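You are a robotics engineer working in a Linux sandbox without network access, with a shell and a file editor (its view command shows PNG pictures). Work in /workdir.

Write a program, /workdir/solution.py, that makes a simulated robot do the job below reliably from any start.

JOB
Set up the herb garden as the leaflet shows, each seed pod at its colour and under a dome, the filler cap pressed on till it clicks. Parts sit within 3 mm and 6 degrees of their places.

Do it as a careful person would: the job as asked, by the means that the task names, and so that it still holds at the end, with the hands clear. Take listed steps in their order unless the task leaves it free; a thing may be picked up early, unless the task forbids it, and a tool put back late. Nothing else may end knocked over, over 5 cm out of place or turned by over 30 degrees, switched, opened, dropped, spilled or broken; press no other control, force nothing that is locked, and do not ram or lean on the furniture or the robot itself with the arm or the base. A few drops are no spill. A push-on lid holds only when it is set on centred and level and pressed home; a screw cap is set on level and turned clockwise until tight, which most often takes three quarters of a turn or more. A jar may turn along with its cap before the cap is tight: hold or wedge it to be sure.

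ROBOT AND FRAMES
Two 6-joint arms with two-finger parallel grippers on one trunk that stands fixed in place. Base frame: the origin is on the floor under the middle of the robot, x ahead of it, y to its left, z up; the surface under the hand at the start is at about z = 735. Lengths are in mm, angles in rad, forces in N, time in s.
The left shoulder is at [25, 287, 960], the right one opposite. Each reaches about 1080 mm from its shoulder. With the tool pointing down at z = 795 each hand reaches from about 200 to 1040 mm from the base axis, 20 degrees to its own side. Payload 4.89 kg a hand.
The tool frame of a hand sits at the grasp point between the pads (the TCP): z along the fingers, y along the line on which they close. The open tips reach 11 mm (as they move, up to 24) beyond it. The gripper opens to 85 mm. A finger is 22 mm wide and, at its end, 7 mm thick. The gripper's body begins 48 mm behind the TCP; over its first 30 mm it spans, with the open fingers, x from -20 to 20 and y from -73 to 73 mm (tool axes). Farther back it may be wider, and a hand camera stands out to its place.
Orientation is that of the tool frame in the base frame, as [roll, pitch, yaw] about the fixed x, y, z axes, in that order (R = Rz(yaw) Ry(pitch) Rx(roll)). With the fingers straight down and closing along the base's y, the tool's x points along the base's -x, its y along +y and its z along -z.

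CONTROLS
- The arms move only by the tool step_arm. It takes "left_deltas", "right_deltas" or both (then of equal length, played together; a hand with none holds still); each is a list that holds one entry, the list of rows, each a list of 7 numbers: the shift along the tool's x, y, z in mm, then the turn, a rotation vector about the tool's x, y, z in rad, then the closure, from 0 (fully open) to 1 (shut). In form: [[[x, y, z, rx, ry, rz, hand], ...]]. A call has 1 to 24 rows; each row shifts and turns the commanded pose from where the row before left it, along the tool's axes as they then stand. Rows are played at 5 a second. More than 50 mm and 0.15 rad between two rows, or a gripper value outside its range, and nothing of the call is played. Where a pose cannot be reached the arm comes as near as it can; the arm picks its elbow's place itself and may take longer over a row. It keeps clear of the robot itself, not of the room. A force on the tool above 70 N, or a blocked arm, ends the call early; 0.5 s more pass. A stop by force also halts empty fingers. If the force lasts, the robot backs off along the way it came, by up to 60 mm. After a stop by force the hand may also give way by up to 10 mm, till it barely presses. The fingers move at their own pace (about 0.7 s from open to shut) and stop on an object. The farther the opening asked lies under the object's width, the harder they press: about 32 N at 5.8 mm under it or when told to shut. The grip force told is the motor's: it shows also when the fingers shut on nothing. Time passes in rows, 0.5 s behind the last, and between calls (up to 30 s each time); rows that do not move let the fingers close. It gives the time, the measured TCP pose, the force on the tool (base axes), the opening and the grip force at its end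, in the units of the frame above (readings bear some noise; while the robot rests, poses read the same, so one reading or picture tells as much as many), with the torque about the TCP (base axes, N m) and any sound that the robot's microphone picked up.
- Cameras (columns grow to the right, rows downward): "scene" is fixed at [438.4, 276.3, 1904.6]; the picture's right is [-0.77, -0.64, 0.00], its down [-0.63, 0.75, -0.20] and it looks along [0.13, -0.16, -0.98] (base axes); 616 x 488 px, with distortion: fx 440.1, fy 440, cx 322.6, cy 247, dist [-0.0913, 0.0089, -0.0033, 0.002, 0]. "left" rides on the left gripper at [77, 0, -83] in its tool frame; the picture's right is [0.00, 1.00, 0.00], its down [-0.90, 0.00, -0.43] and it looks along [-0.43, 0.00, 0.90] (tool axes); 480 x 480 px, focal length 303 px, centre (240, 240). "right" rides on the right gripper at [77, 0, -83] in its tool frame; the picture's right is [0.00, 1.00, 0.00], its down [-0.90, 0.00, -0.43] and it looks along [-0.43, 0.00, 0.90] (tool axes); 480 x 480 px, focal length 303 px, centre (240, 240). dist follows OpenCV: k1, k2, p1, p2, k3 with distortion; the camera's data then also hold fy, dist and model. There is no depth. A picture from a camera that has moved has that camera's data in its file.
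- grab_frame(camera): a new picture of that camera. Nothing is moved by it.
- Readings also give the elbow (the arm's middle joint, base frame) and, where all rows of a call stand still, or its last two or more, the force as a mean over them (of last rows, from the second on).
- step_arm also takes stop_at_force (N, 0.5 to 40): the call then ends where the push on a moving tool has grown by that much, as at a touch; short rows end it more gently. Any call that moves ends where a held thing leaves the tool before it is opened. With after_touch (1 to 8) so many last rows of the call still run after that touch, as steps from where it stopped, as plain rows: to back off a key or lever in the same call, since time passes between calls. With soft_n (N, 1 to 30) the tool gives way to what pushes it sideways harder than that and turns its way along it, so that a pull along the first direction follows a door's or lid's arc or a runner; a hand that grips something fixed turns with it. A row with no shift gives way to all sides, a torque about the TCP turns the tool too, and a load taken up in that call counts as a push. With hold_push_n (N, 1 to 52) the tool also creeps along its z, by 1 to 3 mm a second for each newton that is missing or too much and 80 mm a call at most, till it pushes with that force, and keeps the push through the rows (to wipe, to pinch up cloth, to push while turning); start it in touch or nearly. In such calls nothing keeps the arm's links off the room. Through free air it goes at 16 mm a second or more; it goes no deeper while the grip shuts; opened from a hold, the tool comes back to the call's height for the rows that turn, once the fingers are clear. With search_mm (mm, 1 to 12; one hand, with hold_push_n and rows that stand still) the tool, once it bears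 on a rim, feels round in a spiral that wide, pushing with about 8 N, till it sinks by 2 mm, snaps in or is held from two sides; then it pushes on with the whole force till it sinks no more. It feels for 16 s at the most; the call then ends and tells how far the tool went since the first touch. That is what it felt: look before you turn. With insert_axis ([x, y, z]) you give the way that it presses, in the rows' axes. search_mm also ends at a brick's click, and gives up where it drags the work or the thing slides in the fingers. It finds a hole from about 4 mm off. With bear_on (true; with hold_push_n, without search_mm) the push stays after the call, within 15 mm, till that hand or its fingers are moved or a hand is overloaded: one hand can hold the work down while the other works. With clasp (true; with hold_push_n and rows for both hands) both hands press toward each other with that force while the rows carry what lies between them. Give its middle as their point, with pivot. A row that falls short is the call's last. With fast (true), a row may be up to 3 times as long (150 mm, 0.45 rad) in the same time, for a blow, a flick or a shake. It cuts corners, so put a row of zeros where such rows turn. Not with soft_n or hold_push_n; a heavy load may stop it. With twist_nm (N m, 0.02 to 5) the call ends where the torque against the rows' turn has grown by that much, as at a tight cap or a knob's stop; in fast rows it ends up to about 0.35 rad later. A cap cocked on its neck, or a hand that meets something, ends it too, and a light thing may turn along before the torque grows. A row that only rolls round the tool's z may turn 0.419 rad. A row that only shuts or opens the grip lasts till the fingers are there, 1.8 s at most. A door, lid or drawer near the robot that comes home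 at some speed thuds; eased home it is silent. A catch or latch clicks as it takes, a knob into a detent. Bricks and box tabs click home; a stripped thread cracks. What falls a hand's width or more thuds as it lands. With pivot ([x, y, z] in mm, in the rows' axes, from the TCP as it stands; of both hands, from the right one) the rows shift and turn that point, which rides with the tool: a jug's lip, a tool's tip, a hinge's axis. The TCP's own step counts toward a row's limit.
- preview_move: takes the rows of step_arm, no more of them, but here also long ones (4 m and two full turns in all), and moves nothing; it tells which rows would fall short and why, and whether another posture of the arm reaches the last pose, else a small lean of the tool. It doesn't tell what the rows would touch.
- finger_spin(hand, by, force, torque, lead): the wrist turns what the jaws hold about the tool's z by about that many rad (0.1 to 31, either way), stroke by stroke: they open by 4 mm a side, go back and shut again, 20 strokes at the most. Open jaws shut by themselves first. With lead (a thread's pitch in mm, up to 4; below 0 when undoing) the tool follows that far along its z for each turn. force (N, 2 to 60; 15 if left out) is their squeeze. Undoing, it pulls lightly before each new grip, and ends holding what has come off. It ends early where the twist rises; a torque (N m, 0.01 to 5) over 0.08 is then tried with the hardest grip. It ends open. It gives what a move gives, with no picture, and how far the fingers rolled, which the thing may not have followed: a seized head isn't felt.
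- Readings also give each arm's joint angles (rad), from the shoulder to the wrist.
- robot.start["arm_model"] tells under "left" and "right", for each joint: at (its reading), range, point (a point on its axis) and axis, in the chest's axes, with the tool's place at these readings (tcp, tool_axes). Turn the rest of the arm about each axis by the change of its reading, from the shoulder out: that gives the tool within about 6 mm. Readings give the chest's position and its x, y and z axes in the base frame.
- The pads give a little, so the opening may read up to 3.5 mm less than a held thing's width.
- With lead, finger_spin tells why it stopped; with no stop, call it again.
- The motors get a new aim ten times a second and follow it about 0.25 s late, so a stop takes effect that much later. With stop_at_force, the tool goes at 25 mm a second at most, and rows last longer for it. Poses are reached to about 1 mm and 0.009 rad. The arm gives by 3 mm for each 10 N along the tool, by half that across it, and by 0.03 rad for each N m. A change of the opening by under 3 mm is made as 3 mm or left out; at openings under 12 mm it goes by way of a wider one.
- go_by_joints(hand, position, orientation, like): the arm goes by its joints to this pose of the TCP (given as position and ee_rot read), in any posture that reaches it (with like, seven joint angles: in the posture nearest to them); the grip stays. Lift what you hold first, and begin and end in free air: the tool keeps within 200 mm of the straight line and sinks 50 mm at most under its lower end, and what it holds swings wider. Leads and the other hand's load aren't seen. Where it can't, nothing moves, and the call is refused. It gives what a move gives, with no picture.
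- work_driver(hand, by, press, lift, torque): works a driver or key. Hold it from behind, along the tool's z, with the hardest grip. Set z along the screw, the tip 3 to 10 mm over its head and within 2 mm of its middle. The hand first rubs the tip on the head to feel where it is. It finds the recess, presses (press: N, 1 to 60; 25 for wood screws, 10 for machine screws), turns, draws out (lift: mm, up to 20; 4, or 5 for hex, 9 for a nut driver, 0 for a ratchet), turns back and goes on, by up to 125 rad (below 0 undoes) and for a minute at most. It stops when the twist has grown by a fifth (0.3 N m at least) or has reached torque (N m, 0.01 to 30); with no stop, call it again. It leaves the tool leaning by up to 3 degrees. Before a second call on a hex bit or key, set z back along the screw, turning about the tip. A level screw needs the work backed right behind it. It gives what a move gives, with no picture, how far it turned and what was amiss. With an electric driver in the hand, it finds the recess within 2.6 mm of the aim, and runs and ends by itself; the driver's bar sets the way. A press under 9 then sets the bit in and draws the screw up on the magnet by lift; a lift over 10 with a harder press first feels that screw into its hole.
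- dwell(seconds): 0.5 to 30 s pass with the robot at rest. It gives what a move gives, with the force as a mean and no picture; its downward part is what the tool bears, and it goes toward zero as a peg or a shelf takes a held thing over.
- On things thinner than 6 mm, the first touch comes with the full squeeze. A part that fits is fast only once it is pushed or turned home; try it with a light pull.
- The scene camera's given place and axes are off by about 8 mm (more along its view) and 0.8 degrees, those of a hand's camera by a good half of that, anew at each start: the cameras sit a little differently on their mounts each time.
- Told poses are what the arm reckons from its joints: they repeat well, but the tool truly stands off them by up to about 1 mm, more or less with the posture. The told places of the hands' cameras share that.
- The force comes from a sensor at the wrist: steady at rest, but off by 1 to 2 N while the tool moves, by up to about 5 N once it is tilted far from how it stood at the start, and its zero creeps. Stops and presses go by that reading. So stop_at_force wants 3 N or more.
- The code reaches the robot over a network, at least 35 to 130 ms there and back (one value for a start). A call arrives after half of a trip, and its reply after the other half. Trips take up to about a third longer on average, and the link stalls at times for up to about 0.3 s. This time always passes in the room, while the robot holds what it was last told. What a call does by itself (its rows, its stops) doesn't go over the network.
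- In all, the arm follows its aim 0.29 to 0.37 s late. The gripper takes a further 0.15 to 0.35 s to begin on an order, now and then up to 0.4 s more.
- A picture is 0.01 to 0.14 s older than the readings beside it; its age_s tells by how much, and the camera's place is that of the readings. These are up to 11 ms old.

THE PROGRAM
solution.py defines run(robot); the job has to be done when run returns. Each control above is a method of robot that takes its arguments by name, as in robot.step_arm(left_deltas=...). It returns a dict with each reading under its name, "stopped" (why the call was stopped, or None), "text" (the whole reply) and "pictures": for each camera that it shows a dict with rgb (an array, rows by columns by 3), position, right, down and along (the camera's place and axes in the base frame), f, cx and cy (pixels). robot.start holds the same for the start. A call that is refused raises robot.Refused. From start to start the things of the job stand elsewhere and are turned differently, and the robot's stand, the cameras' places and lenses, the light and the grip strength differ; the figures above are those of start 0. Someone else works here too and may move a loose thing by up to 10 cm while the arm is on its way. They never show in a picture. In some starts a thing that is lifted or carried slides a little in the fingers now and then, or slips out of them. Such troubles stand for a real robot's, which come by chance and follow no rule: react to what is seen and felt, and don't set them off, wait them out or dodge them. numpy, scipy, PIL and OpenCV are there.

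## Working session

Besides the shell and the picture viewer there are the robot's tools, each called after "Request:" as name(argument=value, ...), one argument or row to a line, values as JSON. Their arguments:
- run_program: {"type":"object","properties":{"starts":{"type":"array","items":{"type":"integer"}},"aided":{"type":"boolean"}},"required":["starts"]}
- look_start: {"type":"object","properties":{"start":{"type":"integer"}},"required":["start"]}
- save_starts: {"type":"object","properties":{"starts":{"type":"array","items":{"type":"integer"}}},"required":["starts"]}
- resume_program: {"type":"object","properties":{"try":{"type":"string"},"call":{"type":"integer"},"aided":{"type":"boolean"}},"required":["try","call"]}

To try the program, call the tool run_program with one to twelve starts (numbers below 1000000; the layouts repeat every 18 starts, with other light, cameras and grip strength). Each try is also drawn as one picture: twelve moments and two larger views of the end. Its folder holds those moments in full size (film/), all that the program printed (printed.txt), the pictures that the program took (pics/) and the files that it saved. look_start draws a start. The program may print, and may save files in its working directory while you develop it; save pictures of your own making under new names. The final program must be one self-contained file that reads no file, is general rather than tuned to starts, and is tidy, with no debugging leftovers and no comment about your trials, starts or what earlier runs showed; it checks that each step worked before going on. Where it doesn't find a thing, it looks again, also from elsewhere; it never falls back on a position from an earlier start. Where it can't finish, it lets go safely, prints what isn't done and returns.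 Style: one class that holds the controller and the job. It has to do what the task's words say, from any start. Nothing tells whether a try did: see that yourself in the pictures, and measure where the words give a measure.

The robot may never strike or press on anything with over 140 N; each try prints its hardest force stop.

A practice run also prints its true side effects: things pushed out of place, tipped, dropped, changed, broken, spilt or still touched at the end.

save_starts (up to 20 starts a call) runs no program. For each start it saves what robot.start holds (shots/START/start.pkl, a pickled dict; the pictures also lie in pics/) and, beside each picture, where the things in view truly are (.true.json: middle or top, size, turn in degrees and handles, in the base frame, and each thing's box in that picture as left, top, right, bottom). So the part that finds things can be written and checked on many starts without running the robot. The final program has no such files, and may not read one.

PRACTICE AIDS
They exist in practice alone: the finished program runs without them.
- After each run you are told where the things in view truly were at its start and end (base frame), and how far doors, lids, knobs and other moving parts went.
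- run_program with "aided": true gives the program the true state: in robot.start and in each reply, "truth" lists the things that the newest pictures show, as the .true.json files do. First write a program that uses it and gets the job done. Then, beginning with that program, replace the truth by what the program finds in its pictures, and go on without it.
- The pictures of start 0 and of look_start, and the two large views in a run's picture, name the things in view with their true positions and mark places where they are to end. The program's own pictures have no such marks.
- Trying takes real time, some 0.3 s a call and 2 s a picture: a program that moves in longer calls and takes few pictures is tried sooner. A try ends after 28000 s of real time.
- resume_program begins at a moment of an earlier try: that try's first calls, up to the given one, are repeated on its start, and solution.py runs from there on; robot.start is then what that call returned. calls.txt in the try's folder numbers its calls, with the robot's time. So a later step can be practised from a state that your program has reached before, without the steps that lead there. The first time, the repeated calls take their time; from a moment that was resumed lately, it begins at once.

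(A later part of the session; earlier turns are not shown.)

```bash
cd /workdir/dev; cat src/35_calib.py src/40_move.py src/50_see.py
```

```text
def crossing(pose_1, rays_1, pose_2, rays_2):
    """For pairs of rays from two cameras: the angle by which they miss, and the nearer way to where they meet."""
    base = pose_2[:3, 3] - pose_1[:3, 3]
    normal = np.cross(rays_1, rays_2)
    square = (normal ** 2).sum(1) + 1e-12
    way_1, way_2 = ((np.cross(base, other) * normal).sum(1) / square for other in (rays_2, rays_1))
    return normal @ base / np.sqrt(square) / (np.hypot(way_1, way_2) + 1e-6), way_1, way_2


def mount_from_pads(views):
    """How a camera sits off its told mount, going by the open fingers, which alone stay sharp in its mean picture."""
    mean = make_view(np.mean([view.rgb for view in views], 0), CAMERA, views[0].f, views[0].centre)
    pads, across = open_pads(), np.arange(-12.6, 12.7, 0.9)
    shifts = grid(across, across, np.arange(-21, 22, 1.2)) @ CAMERA[:3, :3].T
    pose = likeliest(pads, [frame()], shifts, [mean])
    pose = fit(pads, pose, [mean], NOTHING, ANY_WAY * (1, 1, 1, 0.1, 0.1, 0.1), (2.5, 2, 1.5, 1.5))
    log('   pads', pose[:3, 3], np.array(match(pads, pose, [mean], NOTHING)))  #D
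    return inv(CAMERA) @ inv(pose) @ CAMERA


def calibrate(views):
    """How a hand's camera sits off its told mount, and the points in the room that its views share."""
    sift = cv2.SIFT_create(1500, contrastThreshold=0.01, enable_precise_upscale=True)
    features = []
    for view in views:
        grey = greyscale(view.rgb.mean(2))
        keys, descriptors = sift.detectAndCompute(grey, None)
        if len(keys) > 2:
            features.append((view, np.array([key.pt for key in keys]), descriptors))

    def meet(pair, mount):
        one, pixels_1, two, pixels_2 = pair
        pose_1, pose_2 = one.told @ mount, two.told @ mount
        miss, way_1, way_2 = crossing(pose_1, rays(one, pixels_1, pose_1), pose_2, rays(two, pixels_2, pose_2))
        return miss * one.f, np.minimum(way_1, way_2), pose_1[:3, 3] + way_1[:, None] * rays(one, pixels_1, pose_1)

    first_guess, pairs = mount_from_pads(views), []
    for (one, pixels_1, first), (two, pixels_2, second) in combinations(features, 2):
        matches = np.array([(a.queryIdx, a.trainIdx) for a, b in cv2.BFMatcher().knnMatch(first, second, k=2)
                            if a.distance < 0.75 * b.distance], int).reshape(-1, 2)
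        a, b = pixels_1[matches[:, 0]], pixels_2[matches[:, 1]]
        miss, way, _ = meet((one, a, two, b), first_guess)
        keep = (np.abs(miss) < 4) & (way > 170) & (way < 8 * spacing(one.told, two.told))
        if keep.sum() > 5:
            pairs.append((one, a[keep], two, b[keep]))

    def mounted(milliradians):
        return nudged(first_guess, np.r_[0, 0, 0, milliradians / 1000], apply(inv(CAMERA), (0, 0, -8)))

    def misses(milliradians):
        return np.concatenate([meet(pair, mounted(milliradians))[0] for pair in pairs] + [milliradians / 2])

    amounts = least_squares(misses, np.zeros(3), loss='cauchy', f_scale=0.6).x
    mount = mounted(amounts)
    log('   mount', amounts, sum(len(p[1]) for p in pairs))  #D
    points = [place[np.abs(miss) < 0.8] for miss, _, place in (meet(pair, mount) for pair in pairs)]
    return mount, np.vstack(points + [np.zeros((0, 3))])


def upright_board(points, floor):
    """A solid round the steep plane in which most of the points lie, down to the floor."""
    if len(points) < 12:
        return NOTHING
    a, b, c = points[np.random.default_rng(0).integers(len(points), size=(3, 400))]
    normals = unit(np.cross(b - a, c - a))
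    inside = np.abs(points @ normals.T - (a * normals).sum(1)) < 5
    points = points[inside[:, (inside.sum(0) * (norm(normals[:, :2], axis=1) > 0.6)).argmax()]]
    points = points[(norm(points[:, None] - points, axis=2) < 50).sum(1) > 4]
    if len(points) < 12:
        return NOTHING
    normal = np.linalg.svd(points - points.mean(0), full_matrices=False)[2][2]
    across = unit(np.cross(normal, UP))
    pose = frame(points.mean(0), np.c_[across, normal, np.cross(across, normal)])
    x, _, z = apply(inv(pose), points).T
    foot = (floor - pose[2, 3]) / pose[2, 2]
    return placed(np.array([solid((x.min() + x.max()) / 2, 0, np.ptp(x) + 60, 14, foot, z.max() + 30)]), pose)


class Gardener:
    """Drives the robot, keeps track of the parts and puts them together."""

    def __init__(self, robot):
        self.robot, self.reading, self.heard = robot, robot.start, ''
        self.aim = {hand: self.measured(hand) for hand in HANDS}
        self.opening = dict.fromkeys(HANDS, WIDE_OPEN)
        self.mount = dict.fromkeys(HANDS, frame())
        self.table, self.leaflet = 735.0, NOTHING
        self.steps = leaflet_steps()
        self.tank = Record(kind=TANK, pose=None)
        self.trays = {hand: Record(kind=TRAYS[hand], pose=None) for hand in HANDS}
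        self.things = [*self.trays.values(), self.tank, *(Record(kind=step.kind, pose=None) for step in self.steps)]
        self.held = None
        self.inspected = None

    # ------------------------------------------------------------ moving

    def measured(self, hand):
        axes = Rotation.from_euler('xyz', self.reading[hand + '_ee_rot']).as_matrix()
        return frame(self.reading[hand + '_position'], axes)

    def width(self, hand):
        return self.reading[hand + '_grip_width']

    def force(self, hand):
        return np.array(self.reading[hand + '_contact_force'])

    def load(self, hand):
        """The thing that a hand holds, if any."""
        return self.held.thing if self.held and self.held.hand == hand else None

    def play(self, hand, rows, **options):
        """Plays rows of shifts and turns; tells whether they ran to their end."""
        rows = [[*row, 1 - self.opening[hand] / WIDE_OPEN] for row in np.asarray(rows).tolist()]
        for first in range(0, len(rows), 24):
            try:
                self.reading = self.robot.step_arm(**{hand + '_deltas': [rows[first:first + 24]]}, **options)
            except self.robot.Refused as refusal:
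                raise Mishap(f'a move was refused: {refusal}') from refusal
            self.heard += str(self.reading.get('heard') or '')
            if self.reading['stopped']:
                if 'changed by as much' not in self.reading['stopped']: log('   stop:', self.reading['stopped'][:200], self.force(hand))  #D
                return False
        return True

    def move(self, hand, *goals, stride=45, **options):
        """Moves through the poses and comes to rest; tells whether the hand got there."""
        legs = [path(hand, start, end, stride) for start, end in zip((self.aim[hand], *goals), goals)]
        poses = np.vstack([[self.aim[hand]], *legs, [goals[-1]] * 2])
        arrived = self.play(hand, rows_along(poses), **options)
        tool = self.measured(hand)
        if arrived and spacing(tool, poses[-1]) < 6 + 0.4 * norm(self.force(hand)):
            self.aim[hand] = poses[-1]
        else:
            if arrived: log('   SHORT', ps(poses[-1]), ps(tool), self.reading['text'][:300])  #D
            last = poses[(norm(poses[:, :3] - tool[:3], axis=1) @ (100, 100, 100, 1)).argmin()]
            same_way = np.abs(last - tool)[:3, :3].max() < 0.03
            self.aim[hand], arrived = frame(tool[:3, 3], (last if same_way else tool)[:3, :3]), False
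        if self.load(hand):
            self.check_grip(settle=not arrived)
        return arrived

    def set_fingers(self, hand, opening):
        self.opening[hand] = float(np.clip(opening, 0, WIDE_OPEN))
        self.play(hand, np.zeros((4, 6)))

    def gripping(self, hand):
        return self.width(hand) > self.opening[hand] + 2 and self.reading[hand + '_grasp_force'] > 4

    def check_grip(self, settle):
        """Keeps track of the held thing, or of where it fell from."""
        hand, thing = self.held.hand, self.held.thing
        thing.pose = self.measured(hand) @ thing.in_hand
        if settle:
            self.set_fingers(hand, self.opening[hand])
        if not self.gripping(hand):
            self.held = None
            self.lose(thing)
            self.move(hand, raised(self.aim[hand], max(self.table + 260 - self.aim[hand][2, 3], 20)), stride=20)
            raise Mishap(f'the {thing.kind.name} slipped out of the fingers')

    def travel(self, hand, goal):
        """Goes to a pose in free air, over whatever is in the way but no higher."""
        start, load = self.aim[hand], self.load(hand)
        solids, points = self.room(load).solids, hand_shape(round(self.width(hand))).points[::3]
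        if load:
            points = np.vstack([points, apply(load.in_hand, load.kind.points[::2])])

        def clearance(tool):
            return min(distances(solids, apply(tool, points), 18).min(),
                       distances(solids, arm(hand, tool).joints, 88).min() - 70)

        needed = min(clearance(start), clearance(goal)) - 1
        for level in np.arange(min(start[2, 3], goal[2, 3], self.table + 400), self.table + 480, 20):
            out, back = (raised(pose, max(level - pose[2, 3], 0)) for pose in (start, goal))
            if all(clearance(tool) > needed for tool in sweep(hand, out, back, 2 * len(path(hand, out, back, 35)))):
                break
        if not self.move(hand, out, back, goal, stride=32 if load else 45):
            raise Mishap(f'the {hand} hand was stopped on its way')

    def stand_aside(self, hand):
        """Lifts a hand away to its own side."""
        rest = tool_down((430, 560 * HANDS[hand], self.table + 440))
        if self.load(hand):
            rest = frame((*self.trays[hand].pose[:2, 3] * (0.7, 1) + (0, 120 * HANDS[hand]), rest[2, 3]), self.aim[hand][:3, :3])
        if spacing(self.aim[hand], rest) > 10:
            self.travel(hand, rest)

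    def take_turn(self, hand):
        """Clears the table for one hand."""
        self.stand_aside(OTHER[hand])

    # ------------------------------------------------------------ knowing where things are

    def located(self, *without):
        return [thing for thing in self.things if thing.pose is not None and thing not in without]

    def missing(self, kind=None):
        return [thing for thing in self.things if thing.pose is None and kind in (None, thing.kind)]

    def garden(self):
        """The tank and the parts that are in their places."""
        return [self.tank, *(step.part for step in self.steps if step.part)]

    def loose(self, kind=None):
        """The parts that are not yet in their places."""
        garden = self.garden()
        return [thing for thing in self.things if thing.kind.grasps and thing not in garden and kind in (None, thing.kind)]

    def opaque(self, *without):
        return np.vstack([self.leaflet, *(placed(thing.kind.solids, thing.pose)
                                          for thing in self.located(*without) if not thing.kind.clear)])

    def seat(self, step):
        """Where the part of a step belongs."""
        base = step.base
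        return (self.tank.pose if base is None else base.part.pose if base.part else self.seat(base)) @ step.offset

    def floor_under(self, point):
        trays = [tray.pose[2, 3] + TRAY_FLOOR for tray in self.trays.values() if tray.pose is not None
                 and (np.abs(apply(inv(tray.pose), point)[:2]) < tray.kind.size[:2] / 2).all()]
        return max(trays, default=self.table)

    def lose(self, thing):
        log('   LOST', thing.kind.name, ps(thing.pose))  #D
        thing.last_seen, thing.pose = middle_of(thing), None

    def clashes(self, kind, pose):
        """Whether a thing in this pose would be inside the table or another thing."""
        def exposed(kind, pose):
            return apply(pose, kind.points[kind.points[:, 2] >= kind.nests * (tilt_of(pose) < 15)])

        def inside(solids, points):
            return (distances(solids, points, 0) < -2.5).sum() > 1

        middle = apply(pose, kind.middle)
        at_seat = self.tank.pose is not None and any(norm(middle - apply(self.seat(step), kind.middle)) < 25
                                                     for step in self.steps if step.kind is kind)
        return (apply(pose, kind.points)[:, 2].min() < self.table - 6
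                or any(other.kind is kind and norm(middle - middle_of(other)) < 15 for other in self.located())
                or any(inside(placed(kind.solids, pose), exposed(other.kind, other.pose))
                       or inside(placed(other.kind.solids, other.pose), exposed(kind, pose))
                       for other in self.located(*self.garden() * at_seat)))

    # ------------------------------------------------------------ looking

    def snap(self, hand):
        picture = self.robot.grab_frame(camera=hand)['pictures'][hand]
        view = view_of(picture, self.width(hand))
        view.pose, view.tool = view.told @ self.mount[hand], view.told @ inv(CAMERA)
        keep_view(self, hand, view, picture)  #D
        self.aim[hand] = frame(view.tool[:3, 3], self.aim[hand][:3, :3])
        return view

    def look_at(self, hand, target, angles, distance):
        """Pictures of a spot from each (yaw, lean), taken from above anything that may stand there."""
        hand, views = OTHER[hand] if self.load(hand) else hand, []
        self.take_turn(hand)
        self.opening[hand] = WIDE_OPEN
        for yaw, lean in angles:
            self.travel(hand, viewpoint(hand, target, distance, yaw * HANDS[hand], lean, self.table + 255))
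            views.append(self.snap(hand))
        return views

    def evidence(self, kind, pose, views, others):
        """How well the views bear out that a thing has this pose."""
        near = views_of(apply(pose, kind.middle), views, 5)
        edges = match(kind, pose, near, others)[0] + shift_scores(kind, pose, np.zeros((1, 3)), near)[0]
        return edges / 2 if len(near) > 1 else 0

    def judge(self, kind, poses, views):
        """The poses refined, each with its evidence."""
        others = self.opaque()
        for pose in poses:
            near, upright = views_of(apply(pose, kind.middle), views, 5), tilt_of(pose) < 0.01
            pose = fit(kind, pose, near, others, UPRIGHT if upright else ANY_WAY)
            above = pose[2, 3] - self.floor_under(pose[:3, 3])
            if upright and kind.grasps and abs(above) < 5:
                pose = fit(kind, raised(pose, -above), near, others, SLIDING, (2, 1.5))
            yield Record(pose=pose, score=self.evidence(kind, pose, views, others))

    def candidates(self, kind, centre, radius, views):
        """Batches of likely poses for things of a kind: standing, lying, at their seats, on top of other things."""
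        low, high = np.array(centre[:2]) - radius, np.array(centre[:2]) + radius
        floor, count = self.table + TRAY_FLOOR / 2, 3 if kind.size[0] > 200 else 20
        yield search(kind, [frame()], low, high, floor, views, count)
        if kind is POST:
            near = views_of(np.array([*centre[:2], floor]), views, 7)
            yield [pose for point, along in straight_lines(near, self.table, self.located(), self.opaque(), 10)
                   for pose in poses_along(kind, point, along, views_of(point, views, 5))]
        elif kind.lying:
            yield search(kind, kind.lying, low, high, floor, views, count)
        if kind.grasps and self.tank.pose is not None:
            seats = [self.seat(step) for step in self.steps if step.kind is kind and not step.part]
            yield [perched(kind, seat, views) for seat in seats if norm(seat[:2, 3] - centre[:2]) < radius]
            for thing in self.located():
                for level in thing.kind.shelves if tilt_of(thing.pose) < 5 else ():
                    outline_points = apply(thing.pose, thing.kind.points)[:, :2]
                    first, last = np.maximum(low, outline_points.min(0)), np.minimum(high, outline_points.max(0))
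                    for rests in ([frame()], kind.lying) if (first < last).all() else ():
                        yield search(kind, rests, first, last, thing.pose[2, 3] + level, views, 4) if rests else []

    def adopt(self, kind, findings, least, views):
        """Takes the best findings with at least this score for the missing things of a kind."""
        for found in sorted(findings, key=lambda found: -found.score):
            if found.score > least and self.missing(kind) and not self.clashes(kind, found.pose):
                thing = self.missing(kind)[0]
                thing.pose = found.pose
                log('   found', kind.name, ps(found.pose), round(found.score, 2))  #D
                if kind is POD:
                    thing.hue = hue(apply(found.pose, POD_TOP), views, self.opaque())

    def find(self, kind, centre, radius, views):
        """Looks in the views for the missing things of a kind."""
        findings = []
        for poses in self.candidates(kind, centre, radius, views) if self.missing(kind) else ():
            findings += self.judge(kind, poses, views)
            self.adopt(kind, findings, kind.proof + 0.05, views)
            if not self.missing(kind):
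                break
        self.adopt(kind, findings, kind.proof, views)
        if self.missing(kind): log('   not found', kind.name, [(ps(f.pose), round(f.score, 2)) for f in sorted(findings, key=lambda f: -f.score) if not self.clashes(kind, f.pose)][:2])  #D

    def look_for(self, thing):
        """Looks for a thing where it was last seen, and then all over the table."""
        places = [(thing.last_seen, 130), *((np.array([620, y, self.table]), 280) for y in (0, 350, -350))]
        for centre, radius in [places[0], *sorted(places[1:], key=lambda place: norm(place[0] - thing.last_seen))]:
            target = np.array([*centre[:2], self.table + 30])
            views = self.look_at('left' if centre[1] > 0 else 'right', target, ALL_SIDES, 230 + 0.7 * radius)
            for other in self.located(*self.garden()):
                if other.kind.grasps and norm(middle_of(other)[:2] - centre[:2]) < radius:
                    if 0 != self.evidence(other.kind, other.pose, views, self.opaque(other)) < 0.6 * other.kind.proof:
                        self.lose(other)
            for kind in dict.fromkeys(other.kind for other in self.missing()):
                self.find(kind, centre, radius, views)
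            if thing.pose is not None:
                return
        raise Mishap(f'the {thing.kind.name} is nowhere to be seen')

    def survey(self):
        """Pictures both trays and the tank, calibrates the cameras on them, and finds what they show."""
        views, centres, points = [], {}, []
        for hand in HANDS:
            self.move(hand, raised(self.aim[hand], self.table + 415 - self.aim[hand][2, 3]))
        for hand, side in HANDS.items():
            self.take_turn(hand)
            own = []
            for x in (740, 420):
                self.travel(hand, tool_down((x, 250 * side, self.table + 415)))
                own.append(self.snap(hand))
            centres[hand] = darkest_patch(own, (330, 320 * side - 230), (950, 320 * side + 230), self.table)
            own += self.look_at(hand, centres[hand] + 15 * UP, ALL_SIDES, 370)
            self.mount[hand], seen = calibrate(own)
            for view in own:
                view.pose = view.told @ self.mount[hand]
            views += own
            points.append(seen)
        self.take_stock(views, centres, np.vstack(points))

    def take_stock(self, views, centres, points):
        """Finds the leaflet, the trays, the tank and the parts in the survey's views."""
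        above = points[:, 2] - self.table
        self.leaflet = upright_board(points[(above > 85) & (above < 330) & (norm(points[:, :2], axis=1) < 1350)], self.table)
        for hand, tray in self.trays.items():
            tray.last_seen = centres[hand]
            self.find(tray.kind, centres[hand], 70, views)
        self.tank.last_seen = sum(centres.values()) / 2
        self.find(TANK, self.tank.last_seen, 150, views)
        for kind, hand in STOCK:
            tray, large = self.trays[hand].pose, kind.size[0] > 200
            centre = centres[hand] if tray is None else apply(tray, (0, 91 * large, 0))
            for thing in self.missing(kind):
                thing.last_seen = centre
            self.find(kind, centre, 70 if large else 240, views)

    # ------------------------------------------------------------ checking the garden

    def register(self, views, freedom=UPRIGHT, start=None):
        """Moves the garden as a whole to where the views show it; tells whether they do."""
        garden, tank = self.garden(), self.tank.pose
        whole = shape([as_piece(thing.kind, inv(tank) @ thing.pose) for thing in garden if not thing.kind.clear])
        others = self.opaque(*garden)
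        pose = fit(whole, tank if start is None else start(whole), views, others, freedom)
        score, count = match(whole, pose, views, others)
        log(f'   register v{views[-1].n} {score:.2f}/{count} d={(pose[:3, 3] - tank[:3, 3]).round(1)} yaw {yaw_of(pose) - yaw_of(tank):.2f}')  #D
        for thing in garden if score > 0.33 and count > 25 else ():
            thing.pose = pose @ inv(tank) @ thing.pose
        return score > 0.33 or count < 60

    def in_place(self, step, pose):
        """Whether a part in this pose sits as the step wants it."""
        kind, seat = step.kind, self.seat(step)
        off = apply(inv(seat) @ pose, kind.middle) - kind.middle
        yaw = (yaw_of(inv(seat) @ pose) + 45) % kind.period - 45 if kind.period else 0
        return norm(off[:2]) < kind.leeway[0] and abs(off[2]) < kind.leeway[1] and abs(yaw) < 5 and tilt_of(pose) < 6

    def sits(self, step, views, freedom):
        """Measures a seated part again; tells whether it is in its place, as far as the views show it."""
        thing, others = step.part, self.opaque(step.part)
        pose = fit(thing.kind, thing.pose, views, others, freedom, (3, 2, 1.5))
        score, count = match(thing.kind, pose, views, others)
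        fine = score > thing.kind.seated_proof and self.in_place(step, pose)
        note_seat(self, step, pose, score, count, fine, views)  #D
        if fine and count > 60 and len(views) > 1:
            thing.pose = pose
        return fine or count < 25

    def inspect(self, hand):
        """Measures the garden from three sides; gives the steps whose parts are not in their places."""
        centre = apply(self.tank.pose, (0, 10, 60 + 45 * (self.loose(POST) == [])))
        views = self.look_at(hand, centre, THREE_SIDES, 270)
        if not self.register(views):
            self.register(views, start=lambda whole: search(whole, [frame()], centre[:2] - 130, centre[:2] + 130,
                                                            self.table, views, 1)[0])
            raise Mishap('the tank is not where it was')
        for step in self.steps:
            if step.kind is POD and step.base.base.part and len(self.loose(POD)) == len(HOLES):
                strip = STRIP + (step.base.offset[0, 3], 0, 0)
                step.hue = hue(apply(step.base.base.part.pose, strip), views, self.opaque())
        return [step for step in self.steps if step.part
                and not self.sits(step, views, ANY_WAY if step.kind.size.max() > 150 else UPRIGHT)]
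```

```bash
cd /workdir/dev; cat src/60_plan.py src/70_handle.py
```

```text
    # ------------------------------------------------------------ planning

    def room(self, *without, also=()):
        """Everything that a hand has to keep clear of, as solids and as points on edges."""
        furniture = np.vstack([BEAM, self.leaflet])
        solids, points = [furniture, placed(TABLE_TOP, frame(UP * self.table))], [np.zeros((0, 3))]
        for thing in (*self.located(*without), *also):
            wobbly = thing in self.loose(POST) and tilt_of(thing.pose) < 20
            solids.append(placed(grown(thing.kind.solids, 3 * wobbly), thing.pose))
            points.append(apply(thing.pose, thing.kind.points))
        return Record(solids=np.vstack(solids), points=np.vstack(points), furniture=furniture)

    def way_out(self, thing, *without):
        """The least step aside after which a thing can be lifted past the others, or None if it is covered."""
        own, points = placed(thing.kind.solids, thing.pose), apply(thing.pose, thing.kind.points)
        others = [other for other in self.located(thing, *without) if other in self.loose()]
        solids = np.vstack([NOTHING, *(placed(other.kind.solids, other.pose) for other in others)])
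        edges = np.vstack([points[:0], *(apply(other.pose, other.kind.points) for other in others)])
        edges = edges[((edges > points.min(0) - 15) & (edges < points.max(0) + 15))[:, :2].all(1)]
        everything = self.room(thing, *without).solids

        def overlap(shift):
            return -min(distances(solids, points + shift, 0).min(), distances(own, edges - shift, 0).min(initial=0))

        for step in [np.zeros(3)] + [np.r_[size * way, 3] for size in (6, 12) for way in CIRCLE[::3]]:
            if step.any() and distances(everything, points + step, 0).min() < 0:
                continue
            if all(overlap(step + lift * UP) <= (0 if step.any() else 1.5) for lift in range(4, 80, 4)):
                return step
        return None

    def plan(self, thing, start, goal, *without):
        """The roomiest way to carry a thing from start to goal in one grasp; its cost is infinite if there is none."""
        kind, best, known = thing.kind, Record(cost=np.inf), {}
        aside = self.way_out(thing, *without) if start is thing.pose else np.zeros(3)
        if aside is None:
            return best
        rooms = [self.room(thing, *without, also=[Record(kind=kind, pose=pose)]) for pose in (start, goal)]
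        tops = [apply(pose, kind.points)[:, 2].max() for pose in (start, goal)]

        def stop(hand, tool, width, end):
            """At one end of the way: the cost, how far to open, and the shift that takes the open fingers clear."""
            key = (hand, width, end, np.round(tool + 1e-4, 2).astype(np.float32).tobytes())
            if key not in known:
                away = unit(UP - tool[2, 1] * tool[:3, 1]) * max(tops[end] - tool[2, 3] + 55, 60)
                cost, opening = strain(hand, tool), None
                if cost < np.inf:
                    crowd, opening = min((crowding(hand, tool, width + slack, rooms[end]), width + slack)
                                         for slack in (5, 9, 16))
                    free = crowd < np.inf and all(crowding(hand, frame(share * away) @ tool, opening, rooms[end]) < np.inf
                                                  for share in (0.15, 0.35, 0.6, 1))
                    cost += crowd if free else np.inf
                known[key] = Record(cost=cost, opening=opening, away=away)
            return known[key]

        goals = [goal @ turn('z', yaw) for yaw in range(0, 360, kind.period or 15)]
        nearer = min(HANDS, key=lambda hand: spacing(self.trays[hand].pose, start))
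        options = [(grasp.cost + 25 * (hand != nearer), hand, grasp) for hand in HANDS for grasp in kind.grasps]
        if self.held and start is self.held.thing.pose:
            options = [(0, self.held.hand, Record(pose=inv(thing.in_hand), width=self.held.grasp.width))]
        bounds = [cost + strain(hand, start @ grasp.pose) + leaning(goal @ grasp.pose) for cost, hand, grasp in options]
        for index in np.argsort(bounds):
            cost, hand, grasp = options[index]
            if bounds[index] + 3 >= best.cost:
                break
            pick = stop(hand, start @ grasp.pose, grasp.width, 0)
            for end in goals if cost + pick.cost < best.cost else ():
                place = stop(hand, end @ grasp.pose, grasp.width, 1)
                if cost + pick.cost + place.cost < best.cost:
                    best = Record(cost=cost + pick.cost + place.cost, thing=thing, hand=hand, grasp=grasp,
                                  pick=pick, place=place, aside=aside, goal=end, step=None)
        return best

    def free_spots(self, thing):
        """For each way in which a thing can rest, the best place on the table to put it down for a while."""
        kind, room = thing.kind, self.room(thing)
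        behind = self.leaflet[:, :2] + np.outer((-1, 1), self.leaflet[:, 3] * self.leaflet[:, [7, 10]]).reshape(-1, 2)
        hull = ConvexHull(np.vstack([room.points[::5, :2], behind]))
        spots = grid(np.arange(330, 900, 20), np.arange(-600, 600, 20), [self.table])
        solids = room.solids[room.solids[:, 2] > self.table]
        for rest in kind.lying + [frame()] * (kind is not POST):
            for yaw in range(0, 360 if tilt_of(rest) > 1 else kind.period or 1, 45):
                pose = turn('z', yaw) @ rest
                corners = apply(pose, kind.middle + kind.size * grid((-0.5, 0.5), (-0.5, 0.5), (-0.5, -0.2, 0.2, 0.5)))
                points = (spots[:, None] + corners).reshape(-1, 3)
                on_table = (points[:, :2] @ hull.equations[:, :2].T + hull.equations[:, 2]).max(1) < 0
                space = (distances(solids, points, 70) * on_table).reshape(len(spots), -1).min(1)
                best = np.argmax(space - 0.05 * norm(spots - thing.pose[:3, 3], axis=1))
                if space[best] > 12:
                    yield frame(spots[best]) @ pose

    def plan_parking(self, thing, *without):
        """The best move of a thing to a free spot, with the cost of its move from there to its seat added."""
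        seat = self.seat(next(step for step in self.steps if step.kind is thing.kind and not step.part))
        best = Record(cost=np.inf)
        for spot in self.free_spots(thing):
            move = self.plan(thing, thing.pose, spot, *without)
            if move.cost + EXTRA_MOVE < best.cost:
                onward = self.plan(thing, spot, seat, *without).cost
                move.cost += EXTRA_MOVE + (min(onward, 1000) if self.held else onward)
                best = min(best, move, key=cost_of)
        return best

    def parts_for(self, step):
        """The loose parts that would do for a step: for a seed pod, the one with the colour of its strip."""
        parts = [thing for thing in self.loose(step.kind) if thing.pose is not None]
        if step.kind is POD and parts:
            waiting = [other for other in self.steps if other.kind is POD and not other.part]
            likeness = np.array([[other.hue @ pod.hue for pod in parts] for other in waiting])
            parts = [parts[pod] for row, pod in zip(*linear_sum_assignment(-likeness)) if waiting[row] is step]
        return parts

    def next_move(self, step):
        """A move that does the step, or else one that prepares it: to get a better grasp or to make room."""
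        seat, best = self.seat(step), Record(cost=np.inf)
        parts = sorted(self.parts_for(step), key=lambda thing: tilt_of(thing.pose))
        if self.held:
            thing = self.held.thing
            if thing in parts and thing.misses < 2:
                best = self.plan(thing, thing.pose, seat)
                best.step = step
            return best if best.cost < np.inf else self.plan_parking(thing)
        for thing in parts:
            if best.cost > ROOMY / 2:
                best = min(best, self.plan(thing, thing.pose, seat), key=cost_of)
        best.step = step
        for thing in parts if best.cost > ROOMY else ():
            best = min(best, self.plan_parking(thing), key=cost_of)
            for other in self.located(thing):
                if other in self.loose() and distances(placed(other.kind.solids, other.pose),
                                                       apply(thing.pose, thing.kind.points), 80).min() < 80:
                    eased = self.plan(thing, thing.pose, seat, other).cost
                    if eased + EXTRA_MOVE < best.cost:
                        move = self.plan_parking(other)
                        move.cost += eased - EXTRA_MOVE
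                        best = min(best, move, key=cost_of)
        return best

    # ------------------------------------------------------------ handling

    def confirm(self, thing, view):
        """Updates where a thing is from a close view; tells whether it is still about where it was."""
        kind, others, near = thing.kind, self.opaque(thing), np.arange(-8, 8.1, 0.8)
        pose = fit(kind, likeliest(kind, [thing.pose], grid(near, near, [0]), [view], 0.008), [view], others, SLIDING,
                   (3, 2, 1.5))
        there = match(kind, pose, [view], others)[0] > 0.75 * kind.proof
        note_fit(self, 'confirm', thing, pose, view)  #D
        if there:
            thing.pose = pose
        return there

    def check_hold(self, thing, view):
        """Updates how a thing sits between the pads, where it may slide or turn; gives how far it has moved."""
        kind, others, axes = thing.kind, self.opaque(thing), view.tool[:3, :3]
        before, pads = view.tool @ thing.in_hand, apply(view.tool, (0, 0, 14))
        thing.pose = before  #D
        near, large = np.arange(-9, 9.1, 0.75), kind.size.max() > 150
        turned = [nudged(before, np.r_[0, 0, 0, angle * axes[:, 1]], pads)
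                  for angle in np.radians(np.arange(-20, 20.1, 1 if large else 5))]
        freedom = np.kron(np.eye(2), axes) * (2, 0.3, 2, 0.004, 0.05, 0.004)
        pose = fit(kind, likeliest(kind, turned, grid(near, [0], near) @ axes.T, [view], 0.008), [view], others, freedom,
                   (3, 2, 1.5), pads)
        refined = fit(kind, before, [view], others, freedom if large else freedom[:, :2] / 4, (3, 2, 1.5), pads)
        note_fit(self, 'same', thing, before, view), note_fit(self, 'refined', thing, refined, view), note_fit(self, 'slid', thing, pose, view)  #D
        if match(kind, pose, [view], others)[0] < match(kind, refined, [view], others)[0] + 0.15:
            pose = refined if large else before
        thing.pose, thing.in_hand = pose, inv(view.tool) @ pose
        return norm(apply(pose, kind.points) - apply(before, kind.points), axis=1).max()

    def let_go(self, hand, stop):
        """Opens the fingers as far as there is room and takes them clear."""
        self.held = None
        self.set_fingers(hand, stop.opening)
        self.move(hand, frame(stop.away) @ self.aim[hand], stride=15)

    def pick_up(self, move):
        hand, thing, grasp = move.hand, move.thing, move.grasp
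        name, planned = thing.kind.name, thing.pose
        self.take_turn(hand)
        self.opening[hand] = move.pick.opening
        self.travel(hand, frame(move.pick.away) @ thing.pose @ grasp.pose)
        if not self.confirm(thing, self.snap(hand)) or spacing(planned, thing.pose) > 4:
            self.lose(thing)
            raise Mishap(f'the {name} is not where it was')
        tool = thing.pose @ grasp.pose
        arrived = self.move(hand, frame(0.8 * move.pick.away) @ tool, tool, stride=5, stop_at_force=5)
        if arrived:
            self.set_fingers(hand, grasp.width - SQUEEZE)
        log('   grip', arrived, self.width(hand), self.reading[hand + '_grasp_force'], self.force(hand))  #D
        if not (arrived and self.gripping(hand) and self.width(hand) < grasp.width + 2.5):
            self.let_go(hand, move.pick)
            self.lose(thing)
            raise Mishap(f'the fingers did not get hold of the {name}')
        view = self.snap(hand)
        thing.in_hand = frame(apply(inv(view.tool), tool[:3, 3]) * (1, 0, 1)) @ inv(grasp.pose)
        self.check_hold(thing, view)
        self.held, thing.misses = move, 0
        tool = frame(move.aside) @ self.aim[hand]
        self.move(hand, tool, raised(tool, 30), stride=10)

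    def lower(self, hand, tool, feel):
        """Lowers a held thing till it bears on something; gives how far above the pose that is.

        With feel, a part that stops short of its seat is moved round in a small spiral till it goes in.
        """
        touched = not self.move(hand, raised(tool, -10), stride=2.5, stop_at_force=4)
        short = self.aim[hand][2, 3] - tool[2, 3]
        log('   touch', touched, round(short, 1), self.force(hand), self.reading[hand + '_moment'])  #D
        if touched and feel and short > 2.5:
            self.play(hand, np.zeros((3, 6)), hold_push_n=10, search_mm=5, insert_axis=(-tool[2, :3]).tolist())
            self.aim[hand] = frame(self.measured(hand)[:3, 3], tool[:3, :3])
            log('   search', (self.aim[hand][:3, 3] - tool[:3, 3]) @ tool[:3, :3], self.force(hand), self.reading['stopped'], [l for l in self.reading['text'].split('\n') if not l.startswith(('left', 'right', 'chest'))])  #D
            self.check_grip(settle=True)
            short = self.aim[hand][2, 3] - tool[2, 3]
        return short

    def set_down(self, move):
        """Brings the held thing to its seat or to a free spot, aiming by the camera and lowering by touch."""
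        hand, thing, step = move.hand, move.thing, move.step
        name, entry, goal = thing.kind.name, thing.kind.entry if step else 4, move.goal
        spin = inv(self.seat(step)) @ goal if step else None
        self.take_turn(hand)
        self.travel(hand, raised(goal @ inv(thing.in_hand), entry + 16))
        for _ in range(3):
            view = self.snap(hand)
            if self.check_hold(thing, view) > 12:
                return
            if step and not self.register([view], UPRIGHT / 8):
                raise Mishap('the tank is not where it was')
            goal = self.seat(step) @ spin if step else goal
            tool = goal @ inv(thing.pose) @ self.aim[hand]
            log('   aim', (goal[:3, 3] - thing.pose[:3, 3]) @ tool[:3, :3], self.width(hand))  #D
            aimed = norm((goal - thing.pose)[:2, 3]) < 0.7
            self.move(hand, raised(tool, entry + 7), stride=10)
            if aimed or not step:
                break
        self.heard, proud = '', CAP_STROKE * (step is not None and thing.kind is CAP)
        short = self.lower(hand, raised(tool, proud), step is not None)
        if not -8 < short < (3 if step else 8):
            thing.misses += 1
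            self.move(hand, raised(tool, entry + 20), stride=5)
            raise Mishap(f'the {name} did not go down into its place')
        self.let_go(hand, move.place)
        thing.pose = goal
        if step:
            step.part, thing.pose = thing, self.seat(step)
            if thing.kind is CAP:
                self.press_home(hand, thing)
            if not self.sits(step, [self.snap(hand)], SLIDING):
                self.inspected = None
        else:
            self.lose(thing)

    def press_home(self, hand, cap):
        """Presses the cap with the shut fingertips, a little harder each time, till it clicks."""
        tool = min((tool_down(apply(cap.pose, UP * (CAP.size[2] + CAP_STROKE + tip_reach(0))), yaw) for yaw in ALL_ROUND),
                   key=lambda tool: strain(hand, tool))
        self.set_fingers(hand, 0)
        self.travel(hand, raised(tool, 25))
        note_fit(self, 'cap', cap, fit(CAP, raised(cap.pose, CAP_STROKE), [view := self.snap(hand)], self.opaque(cap), ANY_WAY[:, 2:3]), view)  #D
        for depth in np.arange(0, 32, 2.5):
            if 'snap' in self.heard or self.force(hand)[2] > 55 or not self.move(hand, raised(tool, -depth), stride=3):
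                break
            log('   press', depth, round(self.measured(hand)[2, 3] - tool[2, 3], 1), self.force(hand), self.heard)  #D
        self.move(hand, raised(tool, 55), stride=10)
        self.set_fingers(hand, WIDE_OPEN)

    # ------------------------------------------------------------ the job

    def check_work(self, hand):
        """Inspects the garden; a part that is amiss counts as loose again, unless other parts are in its way."""
        latest = [step.kind for step in self.steps if step.part][-1:]
        amiss = [step for step in self.inspect(hand) if step.kind in (*latest, DOME)]
        for step in amiss:
            self.lose(step.part)
            step.part = None
        if amiss:
            raise Mishap(f'the {amiss[0].kind.name} does not sit right')

    def advance(self, step):
        """Does the next thing that a step needs."""
        if not self.held and self.missing():
            return self.look_for(self.missing()[0])
        for thing in self.parts_for(step):
            if not self.held and self.in_place(step, thing.pose):
                step.part, thing.pose, self.inspected = thing, self.seat(step), None
                return
        move = self.next_move(step)
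        note_move(move)  #D
        hand = move.hand if move.cost < np.inf else 'left'
        if self.inspected != (hand, step.kind):
            self.check_work(hand)
            self.inspected = (hand, step.kind)
        elif move.cost == np.inf:
            raise Mishap(f'there is no way to bring the {step.kind.name} to its place')
        else:
            if not self.held:
                self.pick_up(move)
            self.set_down(move)

    def work(self):
        """Takes the steps in their order, then checks the last; gives what stopped the work, if anything did."""
        while True:
            step = next((step for step in self.steps if not step.part), None)
            counted = step or self.steps[-1]
            checkpoint(self, counted)  #D
            counted.tries += 1
            try:
                if not step:
                    return self.check_work('right')
                self.advance(step)
            except Mishap as mishap:
                log('   MISHAP', mishap)  #D
                if counted.tries > PATIENCE:
                    return mishap
                if self.held:
                    self.inspected = None
            if counted.tries > 2 * PATIENCE:
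                return Mishap(f'the {counted.kind.name} took too many tries')

    def run(self):
        if not resume(self):  #D
          self.survey()
        trouble = self.work()
        for hand in HANDS:
            self.stand_aside(hand)
        if trouble:
            print(f'Stopped: {trouble}. Not done:', ', '.join(step.kind.name for step in self.steps if not step.part))
        else:
            print('The herb garden is set up.')


def run(robot):
    Gardener(robot).run()
```

```bash
cd /workdir/dev; cat build.py debug.py rv.py
```

```text
import sys,glob,re
a=dict(x.split('=') for x in sys.argv[1:])
s=''.join(open(f).read() for f in sorted(glob.glob('/workdir/dev/src/*.py')))
if 'final' in a:
    s=''.join(l for l in s.splitlines(True) if not l.rstrip().endswith('#D'))
else:
    r=(a['run'],int(a['call'])) if 'run' in a else None
    s+=f"\nRESUME={r}\nSTOP_AT={a.get('stop',99)}\n"+open('/workdir/dev/debug.py').read()+(open(a['extra']).read() if 'extra' in a else '')
compile(s,'s','exec'); open('/workdir/solution.py','w').write(s); print(len(s.splitlines()),'lines')


# ======== development harness
import pickle, time, os, sys, traceback
np.set_printoptions(suppress=True, precision=2, linewidth=200)
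cv2.setNumThreads(1)
_LOG = open('log.txt', 'w'); _CALLS = [0]; _META = []; _TRUTH = []; _FITS = []; _T0 = time.time()
_KINDS = {**TRAYS, **{k.name: k for k in (TANK, PUMP, DECK, CAP, POT, POD, DOME, POST, HOOD)}}
def _kn(k): return next(n for n, v in _KINDS.items() if v is k)
def log(*a): print(*a, file=_LOG, flush=True)
def ps(p): return f'({p[0,3]:.1f},{p[1,3]:.1f},{p[2,3]:.1f} y{yaw_of(p):.1f} t{tilt_of(p):.1f})'
class _P(pickle.Pickler):
    def persistent_id(s, o):
        if o is Record: return 'Record'
        return next((n for n, v in _KINDS.items() if v is o), None)
class _U(pickle.Unpickler):
    def persistent_load(s, n): return Record if n == 'Record' else _KINDS[n]
class _Stop(BaseException): pass
def checkpoint(G, step):
    i = G.steps.index(step)
    if G.held is None or True: log(f'== step {i} {step.kind.name} call {_CALLS[0]} t={G.reading["time"]:.0f} real={time.time()-_T0:.0f} cpu={time.process_time():.0f}')
    os.makedirs('ck', exist_ok=True)
    _P(open(f'ck/{_CALLS[0]}.pkl', 'wb')).dump({k: v for k, v in G.__dict__.items() if k != 'robot'})
    pickle.dump((_META, _FITS), open('meta.pkl', 'wb'))
    if i >= STOP_AT: raise _Stop
def resume(G):
    if RESUME:
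        G.__dict__.update(_U(open(f'/workdir/runs/{RESUME[0]}/ck/{RESUME[1]}.pkl', 'rb')).load()); _CALLS[0] = RESUME[1]
        for a, b in zip(G.steps, leaflet_steps()): a.offset = b.offset
        G.reading = G.robot.start
    return RESUME
def keep_view(G, hand, view, picture):
    view.hand = hand; view.n = len(_META); os.makedirs('v', exist_ok=True)
    cv2.imwrite(f'v/{view.n}.png', np.asarray(picture['rgb'])[..., ::-1])
    _META.append(dict({k: v for k, v in picture.items() if k != 'rgb'}, hand=view.hand, fingers=view.fingers, mount=G.mount[view.hand], width=G.width(hand), truth=list(_TRUTH), aim=G.aim[view.hand], call=_CALLS[0], things=[(_kn(t.kind), t.pose) for t in G.things]))
def note_fit(G, tag, thing, pose, view):
    others = G.opaque(thing); sc, n = match(thing.kind, pose, [view], others); R = G.aim[view.hand][:3, :3]
    d = (apply(pose, thing.kind.middle) - apply(thing.pose, thing.kind.middle)) @ R
    r = np.degrees(Rotation.from_matrix(pose[:3, :3] @ thing.pose[:3, :3].T).as_rotvec()) @ R
    tr = ''
    if tag in ('same', 'confirm'):
        c = apply(pose, thing.kind.middle); near = [t for t in _TRUTH if t['name'][-3:] == thing.kind.name[-3:] and norm(t['centre'] - c) < 30]
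        if near: t = min(near, key=lambda t: norm(t['centre'] - c)); tr = f" TRUE d={((t['centre'] - c) @ R).round(1)} t{t['tilt']}"
    log(f'   {tag}#{len(_FITS)} {thing.kind.name} v{view.n} {sc:.2f}/{n} d={d.round(1)} r={r.round(1)}{tr}')
    _FITS.append(dict(tag=tag, kind=_kn(thing.kind), before=thing.pose, pose=pose, view=view.n, others=others, score=sc, count=n, d=d, r=r))
def note_seat(G, step, pose, score, count, fine, views):
    k = step.kind; L = inv(G.seat(step)) @ pose; d = apply(L, k.middle) - k.middle
    log(f'   sits#{len(_FITS)} {k.name} {G.steps.index(step)} v{views[-1].n}x{len(views)} {score:.2f}/{count} d={d.round(1)} y{yaw_of(L):.1f} t{tilt_of(pose):.1f} {"" if fine else "BAD"}')
    _FITS.append(dict(tag='sits', kind=_kn(k), before=G.seat(step), pose=pose, view=views[-1].n, nv=len(views), others=G.opaque(step.part), score=score, count=count, d=d, step=G.steps.index(step)))
def note_move(m):
    if m.cost == np.inf: return log('   no plan')
    a, b = (angle_between((p @ m.grasp.pose)[:3, 2], -UP) for p in (m.thing.pose, m.goal))
    log(f'   plan {m.thing.kind.name}{ps(m.thing.pose)} {"" if m.step else "PARK" + ps(m.goal)} {m.hand} c{m.cost:.0f} ({m.pick.cost:.0f},{m.place.cost:.0f}) w{m.grasp.width} o{m.pick.opening}/{m.place.opening} lean {a:.0f}/{b:.0f}')
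class _Proxy:
    def __init__(s, r): s._r = r; s.start = r.start; s.Refused = r.Refused
    def __getattr__(s, n):
        def call(**k):
            _CALLS[0] += 1
            o = getattr(s._r, n)(**k)
            extra = {a: b for a, b in o.items() if not a.startswith(('left_', 'right_', 'chest', 'stopped')) and 'joints allow' not in a and a not in ('time', 'text', 'stopped', 'pictures', 'truth')}
            if n == 'grab_frame': _TRUTH[:] = o.get('truth') or []
            if o.get('heard'): log('   heard', _CALLS[0], o['heard'])
            return o
        return call
_run = run
def run(robot):
    try: _run(_Proxy(robot))
    except _Stop: pass
    except Exception: log(traceback.format_exc()); print('CRASH', traceback.format_exc()[-200:])
    finally: pickle.dump((_META, _FITS), open('meta.pkl', 'wb')); log(f'END calls {_CALLS[0]} real={time.time()-_T0:.0f} cpu={time.process_time():.0f}')
from off import *
KN={**TRAYS,**{k.name:k for k in(TANK,PUMP,DECK,CAP,POT,POD,DOME,POST,HOOD)}}
class Run:
    def __init__(s,name):
        s.d=glob.glob(f'/workdir/runs/{name}*')[0]; s.meta,s.fits=pickle.load(open(s.d+'/meta.pkl','rb'))
    def view(s,n):
        m=s.meta[n]; v=view_of(dict(m,rgb=cv2.imread(f'{s.d}/v/{n}.png')[...,::-1]),85); v.hand=m['hand']; v.fingers=m['fingers']; v.pose=v.told@m['mount']; v.n=n; return v
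    def raw(s,n): return gam(cv2.imread(f'{s.d}/v/{n}.png')[::-1,::-1,::-1])
    def crop(s,i,size=380,pad=40):
        f=s.fits[i]; return crop(KN[f['kind']],f['pose'],s.view(f['view']),size,f['others'],pad)
if __name__=='__main__':
    R=Run(sys.argv[1]); a=sys.argv[3:]
    mont([cv2.resize(R.raw(int(x[1:])),(400,400),interpolation=cv2.INTER_AREA) if x[0]=='v' else R.crop(int(x),400) for x in a],int(sys.argv[2]),labels=a)
def recal(R,ns):
    V=[R.view(n) for n in ns]; M={h:calibrate([v for v in V if v.hand==h])[0] for h in HANDS}
    for m in R.meta: m['mount']=M[m['hand']]
```

```bash
cd /workdir/runs; ls 009_start6 009_start1; grep -v found 009_start6/log.txt | cut -c1-220 | head -90
```

```text
009_start1:
calls.txt
ck
film.png
log.txt
meta.pkl
printed.txt
solution.py
v

009_start6:
calls.txt
ck
film.png
log.txt
meta.pkl
printed.txt
solution.py
v
   pads [ 6.53 -1.56 -3.1 ] [ 0.92 84.  ]
   mount [-2.82  1.12 -0.96] 651
   pads [-0.89 -1.77 -2.95] [ 0.92 84.  ]
   mount [-2.72  1.17 -1.56] 732
== step 0 pump call 32 t=58 real=88 cpu=25
   plan pump(456.5,339.9,739.4 y91.4 t0.0)  left c5 (3,2) w40 o49/56 lean 0/0
   register v16 0.58/1889 d=[ 0.6 -1.2 -0.9] yaw 0.07
== step 0 pump call 39 t=96 real=124 cpu=25
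   plan pump(456.5,339.9,739.4 y91.4 t0.0)  left c5 (3,2) w40 o49/56 lean 0/0
   confirm#0 pump v17 0.45/142 d=[ 0.1 -0.8 -0. ] r=[-0.   0.  -0.8] TRUE d=[-0.5 -0.1  0.1] t0
   grip True 40.0 38.9 [0.1 0.3 0. ]
   same#1 pump v18 0.31/124 d=[0. 0. 0.] r=[0. 0. 0.] TRUE d=[-0.5  0.5  0.1] t0
   refined#2 pump v18 0.32/124 d=[0.2 0.  0. ] r=[0. 0. 0.]
   slid#3 pump v18 0.51/106 d=[-2.2  0.   2.7] r=[-0.  3.  0.]
   same#4 pump v19 0.43/121 d=[0. 0. 0.] r=[0. 0. 0.] TRUE d=[ 1.3  0.5 -1.7] t3
   refined#5 pump v19 0.43/122 d=[-0.1  0.   0. ] r=[0. 0. 0.]
   slid#6 pump v19 0.53/116 d=[-1.8 -0.1  1.5] r=[ 0.  -1.7  0. ]
   register v19 0.58/241 d=[ 0.1 -0.2 -0.2] yaw -0.34
   aim [ 0.33  0.01 24.79] 40.0
   same#7 pump v20 0.39/121 d=[0. 0. 0.] r=[0. 0. 0.] TRUE d=[ 1.6  0.8 -2.9] t3
   refined#8 pump v20 0.39/121 d=[-0.  0.  0.] r=[0. 0. 0.]
   slid#9 pump v20 0.49/116 d=[-1.8 -0.3  1.7] r=[-0.  -1.6  0. ]
   register v20 0.56/157 d=[-0.1 -0.4  0.3] yaw 0.25
   aim [ 1.24 -0.04 14.28] 40.0
   touch True -1.0 [-0.5  0.2  0.1] [-0.05, -0.04, 0.01]
   sits#10 pump 0 v21x1 0.49/126 d=[-0.1 -1.  -0. ] y0.2 t0.0 
== step 1 deck call 55 t=123 real=163 cpu=26
   plan deck(686.2,356.8,739.4 y-92.0 t0.0)  left c4 (2,2) w26 o42/42 lean 0/0
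   register v24 0.53/2122 d=[0.1 0.6 0.1] yaw 0.17
   sits#11 pump 0 v24x3 0.45/329 d=[-0.3 -0.7 -0.9] y-0.3 t0.0 
== step 1 deck call 61 t=134 real=175 cpu=26
   plan deck(686.2,356.8,739.4 y-92.0 t0.0)  left c4 (2,2) w26 o42/42 lean 0/0
   confirm#12 deck v25 0.66/504 d=[ 0.3 -0.7 -0. ] r=[-0.  0. -0.] TRUE d=[-0.1  0.9  0.1] t0
   grip True 25.9 32.8 [-0.4  0.9  0.5]
   same#13 deck v26 0.39/320 d=[0. 0. 0.] r=[0. 0. 0.] TRUE d=[-0.1  0.3  0. ] t0
   refined#14 deck v26 0.61/317 d=[ 0.5 -0.1 -0.7] r=[-0.1 -0.6 -0.1]
   slid#15 deck v26 0.61/317 d=[ 0.5 -0.1 -0.7] r=[-0.  -0.7 -0.1]
   same#16 deck v27 0.70/317 d=[0. 0. 0.] r=[0. 0. 0.] TRUE d=[-0.3  0.8  0.4] t1
   refined#17 deck v27 0.71/317 d=[-0.   0.1  0.2] r=[ 0.   0.1 -0. ]
   slid#18 deck v27 0.71/317 d=[-0.   0.1  0.2] r=[ 0.   0.1 -0. ]
   register v27 0.84/35 d=[-0.7 -0.   0.1] yaw -0.14
   aim [-0.11 -0.37 21.91] 25.9
   touch True 0.9 [-0.3 -0.2 -0.3] [-0.15, -0.14, 0.04]
   sits#19 deck 1 v28x1 0.71/507 d=[-0.1  0.7  0. ] y-0.0 t0.0 
== step 2 filler cap call 75 t=160 real=212 cpu=27
   plan filler cap(459.2,277.8,739.4 y0.8 t0.0)  left c2 (2,1) w33 o49/49 lean 0/0
   register v31 0.66/2728 d=[1.  0.4 0.5] yaw -0.02
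   sits#20 pump 0 v31x3 0.00/0 d=[-0.3 -0.7 -0.9] y-0.3 t0.0 BAD
   sits#21 deck 1 v31x3 0.70/1619 d=[-0.1 -0.   0.1] y-0.0 t0.2 
== step 2 filler cap call 81 t=171 real=224 cpu=28
   plan filler cap(459.2,277.8,739.4 y0.8 t0.0)  left c2 (2,1) w33 o49/49 lean 0/0
   confirm#22 filler cap v32 0.82/57 d=[ 0.4 -0.8 -0. ] r=[-0.   0.  -0.8]
   grip True 32.8 39.5 [-0.3  0.  -0.2]
   same#23 filler cap v33 0.71/41 d=[0. 0. 0.] r=[0. 0. 0.]
   refined#24 filler cap v33 0.73/41 d=[ 0.1 -0.   0. ] r=[0. 0. 0.]
   slid#25 filler cap v33 0.69/26 d=[-0.1 -0.   0.3] r=[ 0.  -0.4  0. ]
   same#26 filler cap v34 0.56/41 d=[0. 0. 0.] r=[0. 0. 0.]
   refined#27 filler cap v34 0.65/41 d=[ 0.3 -0.  -0. ] r=[0. 0. 0.]
   slid#28 filler cap v34 0.80/40 d=[-0.2  0.   1. ] r=[ 0.  -3.2 -0. ]
   register v34 0.63/465 d=[-0.1 -0.4 -0.2] yaw 0.01
   aim [ 0.6   0.68 22.12] 32.8
   same#29 filler cap v35 0.57/41 d=[0. 0. 0.] r=[0. 0. 0.]
   refined#30 filler cap v35 0.64/41 d=[ 0.3 -0.   0. ] r=[0. 0. 0.]
   slid#31 filler cap v35 0.81/40 d=[-0.3  0.   1.1] r=[ 0.  -3.2  0. ]
   register v35 0.65/401 d=[-0.3  0.2  0. ] yaw 0.01
   aim [ 0.2  -0.39 11.77] 32.8
   same#32 filler cap v36 0.81/40 d=[0. 0. 0.] r=[0. 0. 0.]
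   refined#33 filler cap v36 0.81/40 d=[ 0. -0. -0.] r=[0. 0. 0.]
   slid#34 filler cap v36 0.81/40 d=[ 0. -0. -0.] r=[0.  0.2 0. ]
   register v36 0.65/422 d=[ 0.2  0.  -0.1] yaw -0.03
   aim [-0.91 -0.01 12.88] 32.8
   touch True -7.7 [-0.1  0.1 -0.2] [0.01, -0.03, 0.01]
   cap#35 filler cap v37 0.78/46 d=[0.  0.  5.2] r=[0. 0. 0.]
   press 0.0 -0.8 [-0.3  0.3  0.1] 
   press 2.5 -2.4 [-0.4  0.2 -0.6] 
   press 5.0 -5.6 [-0.1 -0.2 -0.3] 
   press 7.5 -6.5 [-0.2  0.4  2.1] 
   press 10.0 -6.7 [-1.6  1.   8.3] 
   press 12.5 -6.8 [-2.6 -0.2 12.3] 
   press 15.0 -6.9 [-3.7  1.8 16.7] 
   press 17.5 -7.0 [-2.   0.5 22. ] 
   heard 110 snap
   press 20.0 -7.9 [-5.4  3.  25.6] snap
   sits#36 filler cap 2 v38x1 0.50/57 d=[ 0.2 -0.3  0. ] y0.6 t0.2 
== step 3 net pot call 113 t=223 real=302 cpu=29
   plan net pot(480.7,399.1,739.4 y-1.3 t0.0)  left c5 (2,3) w38 o54/54 lean 12/12
   register v41 0.65/2569 d=[0.3 0.3 0.2] yaw 0.03
   sits#37 pump 0 v41x3 0.00/0 d=[-0.3 -0.7 -0.9] y-0.3 t0.0 BAD
   sits#38 deck 1 v41x3 0.69/1361 d=[-0.3  0.1  0.3] y0.0 t0.1 
   sits#39 filler cap 2 v41x3 0.81/165 d=[ 0.4 -0.5 -5.6] y0.2 t0.2 BAD
```

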